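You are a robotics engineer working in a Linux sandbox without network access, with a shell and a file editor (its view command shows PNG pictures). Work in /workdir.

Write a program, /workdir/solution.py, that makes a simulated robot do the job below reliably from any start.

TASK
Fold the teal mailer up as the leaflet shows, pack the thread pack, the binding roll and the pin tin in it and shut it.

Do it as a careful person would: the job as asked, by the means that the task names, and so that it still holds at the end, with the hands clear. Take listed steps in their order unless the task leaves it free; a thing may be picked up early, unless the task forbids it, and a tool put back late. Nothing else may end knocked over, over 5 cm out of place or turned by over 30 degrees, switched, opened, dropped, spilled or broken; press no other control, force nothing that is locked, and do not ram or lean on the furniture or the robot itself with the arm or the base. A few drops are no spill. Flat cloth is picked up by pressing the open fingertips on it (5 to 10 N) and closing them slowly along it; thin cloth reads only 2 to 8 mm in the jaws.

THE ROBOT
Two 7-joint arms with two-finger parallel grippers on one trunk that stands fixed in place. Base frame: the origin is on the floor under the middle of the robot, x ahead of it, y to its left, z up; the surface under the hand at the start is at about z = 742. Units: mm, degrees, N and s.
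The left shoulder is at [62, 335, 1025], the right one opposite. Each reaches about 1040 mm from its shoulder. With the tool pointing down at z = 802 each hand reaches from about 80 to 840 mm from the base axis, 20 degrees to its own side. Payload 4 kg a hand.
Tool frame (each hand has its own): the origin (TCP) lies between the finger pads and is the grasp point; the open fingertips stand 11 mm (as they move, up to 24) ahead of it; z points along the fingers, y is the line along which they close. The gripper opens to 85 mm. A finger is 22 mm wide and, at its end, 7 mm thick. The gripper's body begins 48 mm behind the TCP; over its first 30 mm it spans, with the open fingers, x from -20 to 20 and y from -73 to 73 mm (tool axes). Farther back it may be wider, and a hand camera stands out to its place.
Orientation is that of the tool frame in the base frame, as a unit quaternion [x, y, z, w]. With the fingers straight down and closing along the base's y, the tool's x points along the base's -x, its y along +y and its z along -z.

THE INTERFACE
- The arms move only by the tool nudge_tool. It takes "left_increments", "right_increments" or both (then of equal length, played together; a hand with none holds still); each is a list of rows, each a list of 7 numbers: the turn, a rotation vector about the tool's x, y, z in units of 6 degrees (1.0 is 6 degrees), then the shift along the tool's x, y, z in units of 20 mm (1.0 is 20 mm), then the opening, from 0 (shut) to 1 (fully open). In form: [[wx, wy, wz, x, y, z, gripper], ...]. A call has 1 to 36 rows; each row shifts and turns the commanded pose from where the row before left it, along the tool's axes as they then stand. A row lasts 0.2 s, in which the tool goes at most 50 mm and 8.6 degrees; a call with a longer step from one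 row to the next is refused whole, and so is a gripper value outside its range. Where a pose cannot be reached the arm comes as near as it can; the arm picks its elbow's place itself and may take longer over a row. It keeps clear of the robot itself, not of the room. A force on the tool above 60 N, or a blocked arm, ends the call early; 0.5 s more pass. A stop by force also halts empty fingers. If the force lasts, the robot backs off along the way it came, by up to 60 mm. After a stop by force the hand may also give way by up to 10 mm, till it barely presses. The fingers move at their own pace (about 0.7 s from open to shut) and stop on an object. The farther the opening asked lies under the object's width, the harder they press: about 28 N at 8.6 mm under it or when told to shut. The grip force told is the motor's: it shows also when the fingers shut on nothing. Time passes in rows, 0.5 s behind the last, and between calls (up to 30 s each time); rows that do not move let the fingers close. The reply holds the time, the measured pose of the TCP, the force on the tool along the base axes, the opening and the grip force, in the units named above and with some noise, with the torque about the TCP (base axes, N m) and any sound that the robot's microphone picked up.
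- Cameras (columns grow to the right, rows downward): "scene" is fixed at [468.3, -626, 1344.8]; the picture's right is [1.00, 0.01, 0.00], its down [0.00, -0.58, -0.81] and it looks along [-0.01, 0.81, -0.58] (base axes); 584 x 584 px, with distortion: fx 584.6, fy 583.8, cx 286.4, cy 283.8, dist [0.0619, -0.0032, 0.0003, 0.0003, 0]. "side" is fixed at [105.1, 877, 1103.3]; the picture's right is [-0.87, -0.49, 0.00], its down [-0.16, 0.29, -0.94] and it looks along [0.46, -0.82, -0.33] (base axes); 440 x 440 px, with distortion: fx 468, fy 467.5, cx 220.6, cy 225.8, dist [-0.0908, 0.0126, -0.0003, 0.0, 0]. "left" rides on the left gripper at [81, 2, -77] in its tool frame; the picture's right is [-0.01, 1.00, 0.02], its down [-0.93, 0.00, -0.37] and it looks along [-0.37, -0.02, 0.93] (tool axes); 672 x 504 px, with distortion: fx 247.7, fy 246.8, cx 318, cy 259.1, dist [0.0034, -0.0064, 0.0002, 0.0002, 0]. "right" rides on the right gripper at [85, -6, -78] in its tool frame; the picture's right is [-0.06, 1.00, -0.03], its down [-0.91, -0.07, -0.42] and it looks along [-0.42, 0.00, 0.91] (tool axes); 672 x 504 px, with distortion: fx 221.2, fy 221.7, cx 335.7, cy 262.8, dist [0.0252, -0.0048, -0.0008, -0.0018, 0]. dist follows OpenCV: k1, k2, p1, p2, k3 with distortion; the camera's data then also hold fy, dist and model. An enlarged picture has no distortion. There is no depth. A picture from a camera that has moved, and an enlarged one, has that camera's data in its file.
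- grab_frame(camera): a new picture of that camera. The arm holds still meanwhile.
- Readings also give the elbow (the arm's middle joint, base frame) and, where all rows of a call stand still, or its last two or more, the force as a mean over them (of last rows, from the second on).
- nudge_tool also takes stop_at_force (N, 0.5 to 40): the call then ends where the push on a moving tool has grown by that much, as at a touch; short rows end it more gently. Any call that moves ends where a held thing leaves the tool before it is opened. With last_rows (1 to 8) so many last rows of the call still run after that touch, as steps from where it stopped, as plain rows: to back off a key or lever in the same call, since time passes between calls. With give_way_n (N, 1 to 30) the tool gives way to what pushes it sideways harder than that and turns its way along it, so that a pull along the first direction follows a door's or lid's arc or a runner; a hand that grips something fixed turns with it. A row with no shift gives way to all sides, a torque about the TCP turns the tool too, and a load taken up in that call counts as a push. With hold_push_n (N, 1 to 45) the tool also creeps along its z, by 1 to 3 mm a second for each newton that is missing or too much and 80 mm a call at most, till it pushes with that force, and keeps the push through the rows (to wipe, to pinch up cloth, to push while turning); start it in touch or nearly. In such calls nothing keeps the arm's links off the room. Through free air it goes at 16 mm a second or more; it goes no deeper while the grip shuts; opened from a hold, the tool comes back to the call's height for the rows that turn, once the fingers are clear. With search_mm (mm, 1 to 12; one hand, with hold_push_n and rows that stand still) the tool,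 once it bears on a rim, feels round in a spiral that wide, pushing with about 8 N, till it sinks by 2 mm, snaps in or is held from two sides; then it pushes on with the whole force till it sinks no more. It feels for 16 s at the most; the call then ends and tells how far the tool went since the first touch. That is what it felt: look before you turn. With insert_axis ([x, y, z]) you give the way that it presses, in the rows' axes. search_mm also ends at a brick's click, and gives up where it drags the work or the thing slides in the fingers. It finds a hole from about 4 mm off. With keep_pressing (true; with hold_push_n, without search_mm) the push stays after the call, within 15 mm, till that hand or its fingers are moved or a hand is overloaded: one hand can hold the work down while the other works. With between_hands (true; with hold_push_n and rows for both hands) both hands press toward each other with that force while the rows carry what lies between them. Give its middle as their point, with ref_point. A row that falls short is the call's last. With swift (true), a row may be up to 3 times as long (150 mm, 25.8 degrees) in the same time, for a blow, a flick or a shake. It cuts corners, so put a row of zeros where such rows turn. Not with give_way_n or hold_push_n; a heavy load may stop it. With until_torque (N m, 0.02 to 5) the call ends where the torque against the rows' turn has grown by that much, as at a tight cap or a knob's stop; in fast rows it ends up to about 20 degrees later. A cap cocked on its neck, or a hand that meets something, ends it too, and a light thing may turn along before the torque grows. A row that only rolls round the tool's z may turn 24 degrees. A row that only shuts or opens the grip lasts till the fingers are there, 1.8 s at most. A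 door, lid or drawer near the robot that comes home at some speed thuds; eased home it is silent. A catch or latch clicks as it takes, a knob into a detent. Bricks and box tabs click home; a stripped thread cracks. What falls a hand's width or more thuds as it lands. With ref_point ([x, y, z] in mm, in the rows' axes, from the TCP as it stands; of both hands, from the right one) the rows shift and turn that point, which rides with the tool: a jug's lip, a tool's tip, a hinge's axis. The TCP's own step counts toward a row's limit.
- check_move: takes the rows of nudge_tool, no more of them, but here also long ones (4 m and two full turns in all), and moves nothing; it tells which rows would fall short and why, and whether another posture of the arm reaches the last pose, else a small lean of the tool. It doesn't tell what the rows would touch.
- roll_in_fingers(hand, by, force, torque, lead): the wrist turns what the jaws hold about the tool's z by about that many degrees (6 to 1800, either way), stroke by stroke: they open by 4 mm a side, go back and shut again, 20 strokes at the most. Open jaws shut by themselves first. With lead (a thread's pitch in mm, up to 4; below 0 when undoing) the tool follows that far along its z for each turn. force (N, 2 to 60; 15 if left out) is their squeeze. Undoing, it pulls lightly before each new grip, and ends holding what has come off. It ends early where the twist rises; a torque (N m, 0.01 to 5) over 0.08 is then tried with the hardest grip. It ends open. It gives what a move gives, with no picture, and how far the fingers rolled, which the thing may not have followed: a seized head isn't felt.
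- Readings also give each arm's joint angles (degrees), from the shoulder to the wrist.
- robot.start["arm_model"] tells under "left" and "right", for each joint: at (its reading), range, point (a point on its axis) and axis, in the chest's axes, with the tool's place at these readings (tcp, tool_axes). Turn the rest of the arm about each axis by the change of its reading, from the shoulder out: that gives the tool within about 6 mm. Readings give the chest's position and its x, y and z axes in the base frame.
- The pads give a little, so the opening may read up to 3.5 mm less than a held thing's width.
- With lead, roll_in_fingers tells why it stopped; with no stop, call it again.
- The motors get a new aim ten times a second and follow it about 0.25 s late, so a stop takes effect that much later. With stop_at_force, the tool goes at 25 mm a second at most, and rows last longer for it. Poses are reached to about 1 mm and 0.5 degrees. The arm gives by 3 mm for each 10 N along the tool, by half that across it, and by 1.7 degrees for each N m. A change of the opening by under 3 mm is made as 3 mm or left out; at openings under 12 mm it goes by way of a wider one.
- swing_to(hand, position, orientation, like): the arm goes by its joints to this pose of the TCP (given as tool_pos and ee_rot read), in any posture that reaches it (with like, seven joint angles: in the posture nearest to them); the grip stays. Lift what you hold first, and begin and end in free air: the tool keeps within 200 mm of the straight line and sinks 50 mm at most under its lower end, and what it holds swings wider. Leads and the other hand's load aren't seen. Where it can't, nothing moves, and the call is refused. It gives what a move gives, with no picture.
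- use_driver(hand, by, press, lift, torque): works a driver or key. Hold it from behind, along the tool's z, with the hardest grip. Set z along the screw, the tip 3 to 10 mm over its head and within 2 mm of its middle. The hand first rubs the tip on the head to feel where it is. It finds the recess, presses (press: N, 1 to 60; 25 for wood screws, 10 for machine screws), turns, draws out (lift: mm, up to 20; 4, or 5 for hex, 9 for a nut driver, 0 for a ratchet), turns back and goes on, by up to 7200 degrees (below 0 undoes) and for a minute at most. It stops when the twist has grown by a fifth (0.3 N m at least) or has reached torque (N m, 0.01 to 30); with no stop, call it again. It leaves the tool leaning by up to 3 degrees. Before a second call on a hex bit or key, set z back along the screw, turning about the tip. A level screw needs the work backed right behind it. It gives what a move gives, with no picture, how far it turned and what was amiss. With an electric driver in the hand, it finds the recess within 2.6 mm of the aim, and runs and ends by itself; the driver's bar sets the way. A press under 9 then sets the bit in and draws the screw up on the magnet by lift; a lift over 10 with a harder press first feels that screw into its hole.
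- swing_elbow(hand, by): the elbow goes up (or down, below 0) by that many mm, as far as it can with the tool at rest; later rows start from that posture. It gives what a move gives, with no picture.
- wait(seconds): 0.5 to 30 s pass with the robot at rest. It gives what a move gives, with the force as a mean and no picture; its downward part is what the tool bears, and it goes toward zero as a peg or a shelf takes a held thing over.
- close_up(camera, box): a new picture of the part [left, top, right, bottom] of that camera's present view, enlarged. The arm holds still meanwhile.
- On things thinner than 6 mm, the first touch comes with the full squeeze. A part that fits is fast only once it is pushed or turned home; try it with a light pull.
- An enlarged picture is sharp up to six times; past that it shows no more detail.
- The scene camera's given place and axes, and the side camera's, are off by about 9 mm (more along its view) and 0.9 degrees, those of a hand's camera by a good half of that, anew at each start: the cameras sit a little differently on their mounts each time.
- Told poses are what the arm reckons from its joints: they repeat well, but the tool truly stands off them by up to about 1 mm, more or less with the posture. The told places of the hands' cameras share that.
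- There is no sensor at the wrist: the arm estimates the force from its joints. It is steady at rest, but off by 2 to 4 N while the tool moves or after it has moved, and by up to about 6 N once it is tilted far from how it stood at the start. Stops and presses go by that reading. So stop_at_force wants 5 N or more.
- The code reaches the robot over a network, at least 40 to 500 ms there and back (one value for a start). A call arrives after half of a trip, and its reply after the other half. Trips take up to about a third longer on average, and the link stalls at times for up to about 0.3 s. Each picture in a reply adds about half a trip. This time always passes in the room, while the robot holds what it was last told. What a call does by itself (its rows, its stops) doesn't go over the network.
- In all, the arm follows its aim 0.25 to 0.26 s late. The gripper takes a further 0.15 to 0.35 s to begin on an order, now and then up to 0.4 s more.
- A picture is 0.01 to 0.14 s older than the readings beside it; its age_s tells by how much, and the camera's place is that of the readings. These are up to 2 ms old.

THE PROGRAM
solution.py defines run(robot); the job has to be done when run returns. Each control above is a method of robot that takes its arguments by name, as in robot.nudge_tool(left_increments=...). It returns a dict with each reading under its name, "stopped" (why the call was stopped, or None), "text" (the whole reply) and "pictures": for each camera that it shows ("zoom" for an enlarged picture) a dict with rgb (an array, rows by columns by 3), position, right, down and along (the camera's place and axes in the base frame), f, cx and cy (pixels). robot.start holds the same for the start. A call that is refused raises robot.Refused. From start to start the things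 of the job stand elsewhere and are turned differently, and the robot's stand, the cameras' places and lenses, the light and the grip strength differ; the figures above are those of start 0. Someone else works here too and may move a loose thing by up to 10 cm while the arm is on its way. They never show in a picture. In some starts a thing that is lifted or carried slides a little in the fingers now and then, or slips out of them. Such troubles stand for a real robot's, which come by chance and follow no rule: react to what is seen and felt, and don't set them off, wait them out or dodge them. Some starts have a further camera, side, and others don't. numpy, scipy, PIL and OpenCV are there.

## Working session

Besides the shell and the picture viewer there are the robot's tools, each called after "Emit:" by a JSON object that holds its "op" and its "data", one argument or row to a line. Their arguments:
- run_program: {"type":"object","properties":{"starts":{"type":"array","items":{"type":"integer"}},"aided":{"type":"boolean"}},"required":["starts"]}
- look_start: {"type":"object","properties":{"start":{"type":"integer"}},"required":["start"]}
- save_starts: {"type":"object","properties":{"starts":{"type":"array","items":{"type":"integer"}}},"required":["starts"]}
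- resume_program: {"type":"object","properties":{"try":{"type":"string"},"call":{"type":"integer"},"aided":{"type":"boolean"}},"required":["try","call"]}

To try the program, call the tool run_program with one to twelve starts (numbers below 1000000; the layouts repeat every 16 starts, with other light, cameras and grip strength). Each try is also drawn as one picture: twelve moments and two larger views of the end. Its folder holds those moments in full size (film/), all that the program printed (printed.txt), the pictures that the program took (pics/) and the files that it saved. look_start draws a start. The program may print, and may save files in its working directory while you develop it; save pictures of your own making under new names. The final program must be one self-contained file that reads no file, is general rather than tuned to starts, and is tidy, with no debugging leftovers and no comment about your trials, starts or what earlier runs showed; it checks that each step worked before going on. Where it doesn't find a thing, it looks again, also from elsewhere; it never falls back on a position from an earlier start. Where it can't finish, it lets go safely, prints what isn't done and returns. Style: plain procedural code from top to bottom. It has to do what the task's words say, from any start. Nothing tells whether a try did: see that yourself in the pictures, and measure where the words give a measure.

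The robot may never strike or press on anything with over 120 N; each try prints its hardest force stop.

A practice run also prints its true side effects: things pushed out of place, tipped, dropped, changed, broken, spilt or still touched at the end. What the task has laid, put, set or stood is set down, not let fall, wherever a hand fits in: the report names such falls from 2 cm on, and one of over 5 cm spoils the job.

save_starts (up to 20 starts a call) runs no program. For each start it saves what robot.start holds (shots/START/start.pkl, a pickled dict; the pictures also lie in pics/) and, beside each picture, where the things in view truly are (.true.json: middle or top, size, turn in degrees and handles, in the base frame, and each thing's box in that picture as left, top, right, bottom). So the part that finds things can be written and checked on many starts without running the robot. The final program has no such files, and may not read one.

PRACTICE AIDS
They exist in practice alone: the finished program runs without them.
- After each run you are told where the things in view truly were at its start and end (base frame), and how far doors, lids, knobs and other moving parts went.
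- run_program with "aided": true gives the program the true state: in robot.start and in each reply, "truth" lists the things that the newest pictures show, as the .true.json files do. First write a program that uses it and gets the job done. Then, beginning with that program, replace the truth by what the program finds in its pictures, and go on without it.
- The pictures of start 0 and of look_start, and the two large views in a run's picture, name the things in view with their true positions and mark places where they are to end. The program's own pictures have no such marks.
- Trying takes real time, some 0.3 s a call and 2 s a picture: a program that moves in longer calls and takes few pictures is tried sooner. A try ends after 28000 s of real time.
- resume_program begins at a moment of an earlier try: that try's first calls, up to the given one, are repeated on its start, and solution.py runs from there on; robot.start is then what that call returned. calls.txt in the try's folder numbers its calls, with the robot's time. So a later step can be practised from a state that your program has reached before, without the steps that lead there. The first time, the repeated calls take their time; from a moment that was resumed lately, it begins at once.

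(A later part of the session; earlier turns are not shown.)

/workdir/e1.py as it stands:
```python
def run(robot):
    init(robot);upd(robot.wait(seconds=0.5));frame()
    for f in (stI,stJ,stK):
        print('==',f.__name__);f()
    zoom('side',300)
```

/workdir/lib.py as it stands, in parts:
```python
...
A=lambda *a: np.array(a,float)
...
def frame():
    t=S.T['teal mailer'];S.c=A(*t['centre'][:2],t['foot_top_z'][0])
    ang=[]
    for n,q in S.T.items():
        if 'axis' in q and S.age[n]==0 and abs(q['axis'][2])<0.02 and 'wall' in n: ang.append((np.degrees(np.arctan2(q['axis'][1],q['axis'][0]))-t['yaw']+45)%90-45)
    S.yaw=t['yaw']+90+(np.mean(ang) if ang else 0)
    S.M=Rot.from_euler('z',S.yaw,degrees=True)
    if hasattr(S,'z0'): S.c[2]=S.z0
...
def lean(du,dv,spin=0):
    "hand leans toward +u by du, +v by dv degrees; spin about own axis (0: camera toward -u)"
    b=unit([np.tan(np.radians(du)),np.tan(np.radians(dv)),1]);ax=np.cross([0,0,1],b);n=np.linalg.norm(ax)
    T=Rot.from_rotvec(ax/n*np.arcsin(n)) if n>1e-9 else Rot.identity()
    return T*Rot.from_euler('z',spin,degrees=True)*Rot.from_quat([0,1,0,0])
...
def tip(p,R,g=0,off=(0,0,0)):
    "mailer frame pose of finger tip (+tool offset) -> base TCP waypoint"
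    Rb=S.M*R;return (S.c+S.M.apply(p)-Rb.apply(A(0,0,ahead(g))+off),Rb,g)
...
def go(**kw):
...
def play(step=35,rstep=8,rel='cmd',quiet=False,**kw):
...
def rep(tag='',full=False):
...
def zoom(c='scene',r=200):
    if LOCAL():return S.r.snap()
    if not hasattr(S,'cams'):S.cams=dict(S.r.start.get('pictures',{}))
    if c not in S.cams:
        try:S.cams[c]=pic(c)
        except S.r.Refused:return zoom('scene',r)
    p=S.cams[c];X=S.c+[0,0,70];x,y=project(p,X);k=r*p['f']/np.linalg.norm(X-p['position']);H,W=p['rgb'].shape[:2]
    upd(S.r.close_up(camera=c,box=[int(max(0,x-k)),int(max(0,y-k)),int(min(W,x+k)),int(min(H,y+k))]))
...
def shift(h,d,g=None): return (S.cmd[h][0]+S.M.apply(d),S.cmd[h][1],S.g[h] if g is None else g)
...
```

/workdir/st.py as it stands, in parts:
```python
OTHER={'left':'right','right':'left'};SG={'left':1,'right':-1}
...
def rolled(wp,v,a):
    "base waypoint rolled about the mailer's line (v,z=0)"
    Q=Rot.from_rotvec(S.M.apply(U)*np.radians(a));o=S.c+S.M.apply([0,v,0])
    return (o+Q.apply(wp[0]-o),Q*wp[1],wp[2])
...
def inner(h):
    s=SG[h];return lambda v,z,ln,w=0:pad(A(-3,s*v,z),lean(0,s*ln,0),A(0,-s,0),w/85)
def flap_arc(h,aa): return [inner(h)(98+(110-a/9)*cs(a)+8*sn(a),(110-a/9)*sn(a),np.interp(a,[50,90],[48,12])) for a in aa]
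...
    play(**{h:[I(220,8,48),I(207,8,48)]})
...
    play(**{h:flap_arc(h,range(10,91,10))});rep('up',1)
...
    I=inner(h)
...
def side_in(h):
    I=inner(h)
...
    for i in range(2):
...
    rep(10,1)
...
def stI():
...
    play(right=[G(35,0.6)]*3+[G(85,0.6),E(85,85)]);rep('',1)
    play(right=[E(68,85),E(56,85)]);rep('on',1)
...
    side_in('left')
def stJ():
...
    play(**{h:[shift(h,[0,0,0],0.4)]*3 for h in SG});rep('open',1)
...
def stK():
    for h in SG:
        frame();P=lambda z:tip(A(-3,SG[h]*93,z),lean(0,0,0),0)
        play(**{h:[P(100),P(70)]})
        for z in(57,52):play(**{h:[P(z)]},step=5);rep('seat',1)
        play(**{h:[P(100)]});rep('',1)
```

Emit:
{"op": "resume_program", "data": {
  "try": "018_start4",
  "call": 78,
  "aided": true
}}

```text
start 4: the program ran to its end; ended at 269 s after 70 calls; force stops 0; side effects: none; picture: runs/025_start4/film.png
truly, at the start (base frame, mm): teal mailer middle [395.0, 230.0, 749.0], turned -90.0 degrees; thread pack middle [518.0, -163.0, 765.0], turned 132.0 degrees; teal mailer inside top [399.0, 230.0, 751.0], turned -90.0 degrees; binding roll middle [540.0, -265.0, 766.0], turned 70.0 degrees; pin tin middle [510.0, -61.0, 761.0], turned -174.0 degrees; teal mailer back wall middle [483.0, 231.0, 749.0], turned to -0.0 degrees (shut 90.0, open 0.0); teal mailer lid middle [570.0, 232.0, 749.0], turned to -0.0 degrees (shut 90.0, open 0.0); teal mailer left back ear middle [481.0, 352.0, 749.0], turned to 0.0 degrees (shut 90.0, open 0.0); teal mailer right back ear middle [483.0, 110.0, 749.0], turned to 0.0 degrees (shut 90.0, open 0.0); teal mailer left lid wing middle [571.0, 340.0, 749.0], turned to 0.0 degrees (shut 90.0, open 0.0); teal mailer right lid wing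 middle [572.0, 123.0, 749.0], turned to 0.0 degrees (shut 90.0, open 0.0); teal mailer left outer wall middle [394.0, 358.0, 749.0], turned to -0.0 degrees (shut 90.0, open 0.0); order tray middle [530.0, -163.0, 754.0], turned -166.0 degrees; teal mailer right outer wall middle [395.0, 102.0, 749.0], turned to -0.0 degrees (shut 90.0, open 0.0); teal mailer tuck flap middle [653.0, 232.0, 749.0], turned to -0.0 degrees (shut 90.0, open 0.0); teal mailer left wall top middle [394.0, 391.0, 749.0], turned to 0.0 degrees (shut 90.0, open 0.0)
truly, at the end (base frame, mm): teal mailer middle [402.0, 233.0, 749.0], turned -90.0 degrees; thread pack middle [518.0, -163.0, 765.0], turned 132.0 degrees; teal mailer inside top [406.0, 233.0, 751.0], turned -90.0 degrees; binding roll middle [540.0, -265.0, 766.0], turned 70.0 degrees; pin tin middle [510.0, -61.0, 761.0], turned -174.0 degrees; teal mailer left wall top middle [402.0, 328.0, 808.0], turned to 89.9 degrees (shut 90.0, open 0.0); teal mailer left lid wing middle [463.0, 341.0, 867.0], turned to 13.5 degrees (shut 90.0, open 0.0); teal mailer right lid wing middle [467.0, 124.0, 867.0], turned to -0.5 degrees (shut 90.0, open 0.0); teal mailer left inner wall middle [402.0, 324.0, 779.0], turned to 89.4 degrees (shut 90.0, open 0.0); teal mailer left outer wall middle [403.0, 331.0, 779.0], turned to 89.5 degrees (shut 90.0, open 0.0); teal mailer left front ear middle [368.0, 328.0, 778.0], turned to 89.5 degrees (shut 90.0, open 0.0); teal mailer right front ear middle [365.0, 125.0, 778.0], turned to 61.4 degrees (shut 90.0, open 0.0); teal mailer left back ear middle [436.0, 328.0, 778.0], turned to 89.5 degrees (shut 90.0, open 0.0); teal mailer right back ear middle [438.0, 127.0, 778.0], turned to 65.2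 degrees (shut 90.0, open 0.0); teal mailer lid middle [467.0, 232.0, 865.0], turned to -1.3 degrees (shut 90.0, open 0.0); teal mailer right outer wall middle [402.0, 105.0, 749.0], turned to 0.2 degrees (shut 90.0, open 0.0)
truly, parts that move: teal mailer back wall turns from 90 (shut) to 0 (open) degrees: -0 at the start, -0 to 145.3 on the way, 83.1 at the end; teal mailer lid turns from 90 (shut) to 0 (open) degrees: -0 at the start, -1.4 to 7.8 on the way, -1.3 at the end; teal mailer left back ear turns from 90 (shut) to 0 (open) degrees: 0 at the start, -17.2 to 140.9 on the way, 89.5 at the end; teal mailer right back ear turns from 90 (shut) to 0 (open) degrees: 0 at the start, -17.2 to 142.2 on the way, 65.2 at the end; teal mailer left lid wing turns from 90 (shut) to 0 (open) degrees: 0 at the start, 0 to 27.5 on the way, 13.5 at the end; teal mailer right lid wing turns from 90 (shut) to 0 (open) degrees: 0 at the start, -0.5 to 1.2 on the way, -0.5 at the end; teal mailer left outer wall turns from 90 (shut) to 0 (open) degrees: -0 at the start, -0 to 90.4 on the way, 89.5 at the end; teal mailer right outer wall turns from 90 (shut) to 0 (open) degrees: -0 at the start, -0.6 to 5.3 on the way, 0.2 at the end
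```

```bash
cd /workdir && ./lg '024*' | tail -n +7;  ./lg '025*' | tail -n +7
```

```text
over t223 l[-4,86,68] f[1,1,7] w40 | lbe=100 lo=90 lt=65 li=14
 t227 r[2,-100,86] f[-1,2,1] w85 |
on t230 r[2,-99,59] f[1,1,7] w86 | B=79 lbe=98 rbe=80 lt=68 li=11
ears t234 r[3,-98,55] f[2,-1,9] w48 | B=91 lbe=90 rbe=81
in t239 l[-4,84,16] f[-2,-2,2] w34 | F=85 lt=93 li=60
   ! ['stopped in row 5 (left hand): the held thing left the tool; the commanded pose is now the measured one']
15 t244 l[-4,93,18] f[0,0,1] w15 | B=89 lt=77 li=102
10 t247 l[-3,94,20] f[0,-2,-2] w11 | x=444
   ! ['heard: click, click']
drag t250 l[-2,99,7] f[1,-1,2] w11 | F=88 rbe=75 lt=80 li=100 rw=-2 y=127 yaw=-92
shut t253 l[-3,94,6] f[-2,-1,0] w9 | rfe=81 rbe=77 x=446 y=123
== stJ
   resync right [0.3 2.1 5.5]
 t259 r[-0,-220,111] f[-1,3,2] w0 |
rolled t263 l[-8,97,7] f[0,-2,1] w9 r[-3,-235,8] f[-0,-0,3] w0 | tilt=7
down t267 l[-7,95,7] f[-1,2,1] w9 | ro=10 rt=5 ri=4 yaw=-90 tilt=1
up t272 r[-3,-106,100] f[-0,1,1] w0 | B=88 rfe=77
over t275 r[-3,-86,68] f[1,-1,3] w40 | ro=4 rt=24
in t279 r[-3,-84,17] f[-0,1,2] w34 | F=91 rfe=86 rbe=74
15 t283 r[-3,-93,18] f[3,-0,1] w15 | rbe=71 ri=-1
10 t286 r[-3,-95,20] f[1,0,0] w10 |
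drag t289 r[-3,-99,6] f[0,1,2] w10 | rfe=82
shut t292 r[-2,-95,5] f[-0,0,2] w3 | rfe=90
open t296 l[-7,96,7] f[-1,-1,0] w34 r[-2,-95,6] f[-0,1,2] w34 | rfe=78 rbe=67 li=98
end t299 l[-7,96,107] f[-0,-2,0] w34 r[-3,-94,107] f[1,2,-0] w34 |
== stK
seat t303 l[-3,93,62] f[-4,-1,15] w0 |
seat t305 l[-3,92,61] f[-6,-1,23] w0 | lt=88 li=91
 t308 l[-2,94,100] f[-1,-1,2] w0 |
seat t313 r[-3,-93,57] f[0,1,1] w0 |
seat t315 r[-3,-93,52] f[1,-0,3] w0 |
 t318 r[-3,-93,100] f[0,1,-1] w0 |
over t191 l[-3,87,70] f[-1,0,7] w40 | lbe=100 lo=90 lt=55 li=22
 t194 r[2,-101,85] f[1,1,1] w85 | li=24
on t196 r[4,-100,61] f[1,0,7] w86 |
ears t205 r[1,-99,54] f[-3,1,9] w48 | F=92 B=87 rfe=80 lbe=90 rbe=77 lt=59 li=22 y=224
in t208 l[-4,84,17] f[-1,-4,1] w33 | lt=98 li=56
15 t211 l[-4,92,20] f[-1,-3,2] w21 | rfe=72 rbe=70 lo=89 lt=86 li=79 y=231
10 t213 l[-3,94,21] f[-0,-4,2] w19 | lt=82 li=86
drag t215 l[-3,98,16] f[-5,-4,26] w18 | B=84 rfe=63 rbe=65 lt=80 li=89 x=403 y=235
shut t217 l[-3,98,15] f[-4,4,25] w18 | lt=78 li=91
== stJ
 t221 r[1,-221,111] f[0,3,1] w0 | F=83 li=93
rolled t225 l[-5,91,12] f[-2,0,12] w14 r[-3,-236,8] f[-0,2,2] w0 | lt=71 li=103
down t229 l[-5,91,11] f[-1,3,15] w9 | li=109 y=231
up t233 r[-3,-107,101] f[1,-1,1] w0 | rfe=61
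over t235 r[-2,-87,68] f[0,-0,2] w40 |
in t238 r[-3,-85,17] f[1,2,1] w33 | lt=73
15 t241 r[-2,-94,19] f[1,1,1] w15 | li=107
10 t243 r[-2,-95,20] f[1,1,1] w10 |
drag t246 r[-2,-100,6] f[0,1,1] w10 |
shut t248 r[-2,-96,6] f[0,1,1] w0 | lt=74
   off left [1.1 4.  4.8] 0.3 [22.7, 33.8, 30.4, 127.5, -37.8, 27.5, -141.9]
open t252 l[-5,91,12] f[-0,-1,1] w35 r[-2,-96,7] f[0,1,1] w34 | li=104
end t254 l[-6,89,106] f[-2,-1,0] w35 r[-3,-95,106] f[-1,2,-1] w34 |
== stK
seat t257 l[-3,94,62] f[-4,-2,14] w0 | F=87 B=87 lt=81 li=99
seat t259 l[-3,93,61] f[-6,-2,25] w0 | lt=91 li=89
 t261 l[-3,94,100] f[0,-2,2] w0 | y=233
seat t265 r[-3,-94,58] f[-1,2,1] w0 |
seat t267 r[-2,-94,52] f[-0,1,0] w0 |
 t269 r[-3,-93,100] f[-0,1,1] w0 |
```

```bash
cd /workdir
python3 - <<'E'
s=open('st.py').read()
a=s.index("def side_up(");b=s.index("def stK(")
s=s[:a]+'''def front_grip(h): return lambda s,g:tip(A(-59,25 if h=='left' else -50,1.35+s),lean(0,0,-90),g)
def side_up(h):
    s=SG[h];o=OTHER[h];I=inner(h);frame();G=front_grip(o)
    go(**{o:[G(100,0.7)],h:[I(240,90,48)]})
    play(**{o:[G(35,0.7),G(35,0),G(35,0)]});rep('grip',1);frame()
    play(**{h:[I(240,40,48),I(235,8,48)],o:[rolled(G(35,0),-s*160,s*a) for a in(2,6)]});rep('rolled',1)
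    play(**{h:[I(220,8,48),I(207,8,48)]})
    play(**{o:[rolled(G(35,0),-s*160,s*3),G(36,0)]});rep('down',1)
    play(**{h:flap_arc(h,range(10,91,10))});rep('up',1)
def side_over(h):
    I=inner(h)
    play(**{h:[I(95,97,8,10),I(82,89,4,25),I(72,78,0,44),I(66,68,0,44)]});rep('over',1)
def side_in(h):
    I=inner(h)
    play(**{h:[I(66,z,0,44) for z in(55,45,35)]+[I(66,25,0,38),I(67,16,0,34)]});rep('in',1)
    W=[I(100-w,z,ln,w) for w,z,ln in((30,13,0),(27,12,0),(24,12,1),(21,12,2),(18,12,4),(15,12.5,4),(15,12.5,4))]
    play(**{h:W});rep(15,1)
    for i in range(2):
        if not play(**{h:[I(89.5,14,0,10.5)]*2})['stopped']:break
    rep(10,1)
    play(**{h:[I(93,18,0,10.5),I(94,6,0,10.5)]},step=5);rep('drag',1)
    play(**{h:[I(89.5,8,0,10.5),I(94.5,8,0,0),I(94.5,8,0,0)]});rep('shut',1)
def stI():
    play(left=[tip(A(-59,100,125),lean(0,0,-90),0.7)]);side_up('right')
    I=inner('right');G=front_grip('left')
    play(right=[I(98,99,10)]+flap_arc('right',range(80,29,-10))+[I(215,70,40),I(205,115,20)]);rep('rest',1)
    play(left=[G(35,0.6)]*3+[G(100,0.6),tip(A(0,220,100),lean(0,30,-60),0)])
    play(right=[tip(A(-59,-150,130),lean(0,0,-90),0.7)]);rep('',1)
    side_up('left');side_over('left');G=front_grip('right')
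    E=lambda z,w,v=-100:tip(A(1.5,v,z),lean(0.5,-3,-90),w/85)
    play(right=[G(35,0.6)]*3+[G(85,0.6),E(85,85)]);rep('',1)
    play(right=[E(68,85),E(56,85)]);rep('on',1)
    play(right=[E(55,76),E(53,67),E(51,58),E(49,48),E(49,48)]);rep('ears',1);zoom('side',200)
    side_in('left')
def stJ():
    I=inner('right')
    go(right=[shift('right',[0,0,10]),shift('right',[0,0,70]),tip(A(0,-220,120),lean(0,-30,-45),0),I(225,70,48)]);rep('',1);frame()
    play(right=flap_arc('right',range(15,91,15)));rep('up',1);side_over('right');side_in('right')
    play(**{h:[shift(h,[0,0,0],0.4)]*3 for h in SG});rep('open',1)
    go(**{h:[shift(h,[0,0,100],0.4)] for h in SG});rep('end',1)
'''+s[b:]
open('st.py','w').write(s)
E
./loc H2 'r.view=(250,15);stI();stJ();r.snap();save("J")' | cut -c1-200 | grep -E '^(end|   off)|_[a-z]' | head; ./mk st.py e1.py
```

```text
   ! ['right inner wall/right_fol1 1']
   ! ['right inner wall/right_fol1 1']
   ! ['right inner wall/right_fol1 1', 'right front ear/right outer wall 0']
   ! ['right inner wall/right_fol1 1']
   ! ['left inner wall/left_fol-1 1']
   ! ['left inner wall/left_fol-1 1']
   ! ['left inner wall/left_fol-1 1', 'left front ear/left outer wall 1']
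   ! ['left back ear/left wall top 1', 'right lid wing/right_folb1 2', 'right front ear/right outer wall 2', 'base/left front ear 1', 'base/right front ear 1', 'base/left back ear 2', 'base/right back
   ! ['base/left back ear 1', 'base/right back ear 2', 'left lid wing/left inner wall 1', 'right lid wing/right_drv1 1', 'base/right front ear 0', 'right front ear/right outer wall 3', 'right back ear
   ! ['base/left back ear 1', 'base/right back ear 1', 'left front ear/left wall top 1', 'left front ear/left inner wall 1', 'right lid wing/right_drv1 1', 'left back ear/left wall top 2', 'left back 
```

Emit:
{"op": "resume_program", "data": {
  "try": "018_start4",
  "call": 78,
  "aided": true
}}

```text
start 4: the program ran to its end; ended at 292 s after 83 calls; force stops 0; side effects: none; picture: runs/026_start4/film.png
truly, at the start (base frame, mm): teal mailer middle [395.0, 230.0, 749.0], turned -90.0 degrees; thread pack middle [518.0, -163.0, 765.0], turned 132.0 degrees; teal mailer inside top [399.0, 230.0, 751.0], turned -90.0 degrees; binding roll middle [540.0, -265.0, 766.0], turned 70.0 degrees; pin tin middle [510.0, -61.0, 761.0], turned -174.0 degrees; teal mailer back wall middle [483.0, 231.0, 749.0], turned to -0.0 degrees (shut 90.0, open 0.0); teal mailer lid middle [570.0, 232.0, 749.0], turned to -0.0 degrees (shut 90.0, open 0.0); teal mailer left back ear middle [481.0, 352.0, 749.0], turned to 0.0 degrees (shut 90.0, open 0.0); teal mailer right back ear middle [483.0, 110.0, 749.0], turned to 0.0 degrees (shut 90.0, open 0.0); teal mailer left lid wing middle [571.0, 340.0, 749.0], turned to 0.0 degrees (shut 90.0, open 0.0); teal mailer right lid wing middle [572.0, 123.0, 749.0], turned to 0.0 degrees (shut 90.0, open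 0.0); teal mailer left outer wall middle [394.0, 358.0, 749.0], turned to -0.0 degrees (shut 90.0, open 0.0); order tray middle [530.0, -163.0, 754.0], turned -166.0 degrees; teal mailer right outer wall middle [395.0, 102.0, 749.0], turned to -0.0 degrees (shut 90.0, open 0.0); teal mailer tuck flap middle [653.0, 232.0, 749.0], turned to -0.0 degrees (shut 90.0, open 0.0); teal mailer left wall top middle [394.0, 391.0, 749.0], turned to 0.0 degrees (shut 90.0, open 0.0)
truly, at the end (base frame, mm): teal mailer middle [401.0, 228.0, 749.0], turned -91.0 degrees; thread pack middle [518.0, -163.0, 765.0], turned 132.0 degrees; teal mailer inside top [405.0, 228.0, 751.0], turned -91.0 degrees; binding roll middle [540.0, -265.0, 766.0], turned 70.0 degrees; pin tin middle [510.0, -61.0, 761.0], turned -174.0 degrees; teal mailer left lid wing middle [459.0, 336.0, 867.0], turned to 13.5 degrees (shut 90.0, open 0.0); teal mailer right wall top middle [400.0, 133.0, 808.0], turned to 84.3 degrees (shut 90.0, open 0.0); teal mailer left wall top middle [403.0, 324.0, 808.0], turned to 90.7 degrees (shut 90.0, open 0.0); teal mailer right lid wing middle [460.0, 119.0, 867.0], turned to 1.2 degrees (shut 90.0, open 0.0); teal mailer right inner wall middle [400.0, 137.0, 780.0], turned to 95.0 degrees (shut 90.0, open 0.0); teal mailer left inner wall middle [403.0, 320.0, 779.0], turned to 88.6 degrees (shut 90.0, open 0.0); teal mailer right outer wall middle [400.0, 130.0, 779.0], turned to 89.5 degrees (shut 90.0, open 0.0); teal mailer left outer wall middle [403.0, 327.0, 779.0], turned to 89.5 degrees (shut 90.0, open 0.0); teal mailer right front ear middle [367.0, 134.0, 778.0], turned to 89.5 degrees (shut 90.0, open 0.0); teal mailer left front ear middle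 [370.0, 324.0, 778.0], turned to 89.5 degrees (shut 90.0, open 0.0); teal mailer right back ear middle [433.0, 133.0, 778.0], turned to 89.5 degrees (shut 90.0, open 0.0)
truly, parts that move: teal mailer back wall turns from 90 (shut) to 0 (open) degrees: -0 at the start, -0 to 84.8 on the way, 84.8 at the end; teal mailer lid turns from 90 (shut) to 0 (open) degrees: -0 at the start, -0 to 1.1 on the way, 0.4 at the end; teal mailer left back ear turns from 90 (shut) to 0 (open) degrees: 0 at the start, 0 to 99.6 on the way, 89.5 at the end; teal mailer right back ear turns from 90 (shut) to 0 (open) degrees: 0 at the start, 0 to 90 on the way, 89.5 at the end; teal mailer left lid wing turns from 90 (shut) to 0 (open) degrees: 0 at the start, 0 to 13.6 on the way, 13.5 at the end; teal mailer right lid wing turns from 90 (shut) to 0 (open) degrees: 0 at the start, 0 to 1.2 on the way, 1.2 at the end; teal mailer left outer wall turns from 90 (shut) to 0 (open) degrees: -0 at the start, -0 to 90.4 on the way, 89.5 at the end; teal mailer right outer wall turns from 90 (shut) to 0 (open) degrees: -0 at the start, -0 to 90.4 on the way, 89.5 at the end
```

```bash
cd /workdir && ./lg '026*'
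```

```text
# 026_start4
== stI
grip t177 l[-59,26,38] f[-1,-2,6] w3 | F=90 B=69 lfe=76 rfe=78 lbe=77 rbe=76 lw=14 x=399 y=231 yaw=-90
rolled t180 l[-59,30,51] f[-2,-1,1] w3 r[-2,-235,9] f[-0,3,1] w0 | F=87 lo=5 tilt=6
down t184 l[-59,26,38] f[-2,1,2] w3 | F=90 lo=1 ro=10 rt=5 ri=5 tilt=0
up t188 r[-3,-107,100] f[-2,2,1] w0 | rfe=89 rbe=87 ro=84 rt=8 ri=7
rest t193 r[-3,-206,116] f[1,2,-0] w0 | rfe=86 ro=41 rt=1 ri=1
 t200 r[-59,-151,131] f[-1,2,-0] w60 | F=76 rfe=78 rbe=76
grip t205 r[-59,-51,37] f[1,0,2] w3 | F=89 rfe=84 ro=37 y=229
rolled t208 l[-4,235,8] f[-3,-4,-1] w0 r[-60,-55,48] f[-1,3,2] w3 | F=86 rfe=81 y=226 tilt=7
down t211 r[-59,-51,37] f[0,1,2] w3 | F=89 rfe=84 lo=10 lt=5 li=4 x=401 tilt=0
up t215 l[-2,107,101] f[-2,-1,2] w0 | lfe=89 lbe=87 lo=83 lt=8 li=7
over t217 l[-3,88,70] f[-1,-2,9] w46 | lbe=100 lo=90 lt=54 li=21
 t221 r[1,-101,85] f[-0,1,1] w85 | li=22
on t223 r[3,-100,61] f[2,1,9] w86 | rbe=77
ears t231 r[-1,-99,55] f[-4,2,10] w49 | F=92 B=85 rfe=87 lbe=90 lt=60 li=20 ro=32
in t234 l[-4,84,16] f[-2,-2,4] w34 | lo=89 lt=94 li=60
15 t237 l[-4,90,13] f[-4,-7,4] w18 | lt=78 li=91 ro=30 y=228
10 t240 l[-4,94,14] f[-1,1,2] w10 | lt=69 li=110
   ! ['stopped in row 3 (left hand): the held thing left the tool; the commanded pose is now the measured one']
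drag t242 l[-3,95,17] f[-1,-0,1] w10 | y=230
shut t245 l[-3,95,8] f[-3,-0,1] w9 |
== stJ
   resync right [-0.8  2.3  5.8]
 t251 r[-3,-225,69] f[-1,2,1] w0 |
up t255 r[-3,-106,100] f[0,0,1] w0 | F=89 rfe=89 rbe=89 lt=71 ro=88 rt=4 ri=4
over t258 r[-2,-88,68] f[1,0,3] w44 | ro=90 rt=69 ri=10
in t260 r[-2,-84,16] f[1,2,2] w35 | rt=94 ri=56 y=228
15 t264 r[-3,-92,12] f[0,5,3] w18 | rt=77 ri=93
10 t266 r[-2,-95,13] f[1,1,0] w10 | ri=104
   ! ['stopped in row 4 (right hand): the held thing left the tool; the commanded pose is now the measured one']
drag t269 r[-2,-97,13] f[-0,3,0] w11 |
shut t271 r[-3,-95,8] f[1,-1,0] w9 | rt=80 ri=101
open t274 l[-5,94,9] f[-1,-0,0] w35 r[-3,-95,9] f[1,0,1] w35 | lt=72 li=107 ri=100
end t277 l[-5,94,109] f[-2,0,0] w35 r[-3,-94,109] f[0,0,-1] w35 |
== stK
   ! ['heard: click, click']
seat t280 l[-3,92,62] f[-4,-1,13] w0 | B=87 lt=82 li=98
seat t282 l[-3,92,61] f[-7,-2,26] w0 | lt=92 li=89
 t284 l[-3,93,100] f[-2,1,1] w0 |
   ! ['heard: click, click']
seat t288 r[-3,-92,62] f[0,1,7] w0 | B=89 rt=81 ri=98
seat t290 r[-3,-91,61] f[-2,-1,15] w0 | rt=84 ri=95
 t292 r[-3,-93,100] f[2,2,1] w0 |
```

```bash
cd /workdir; ls; wc -l lib.py st.py sim.py
```

```text
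__pycache__
cam.py
e1.py
last
lg
lib.py
loc
mk
pics
runs
shots
sim.py
solution.py
st.py
st_old.py
start0
states
tr.py
  125 lib.py
  125 st.py
  160 sim.py
  410 total
```

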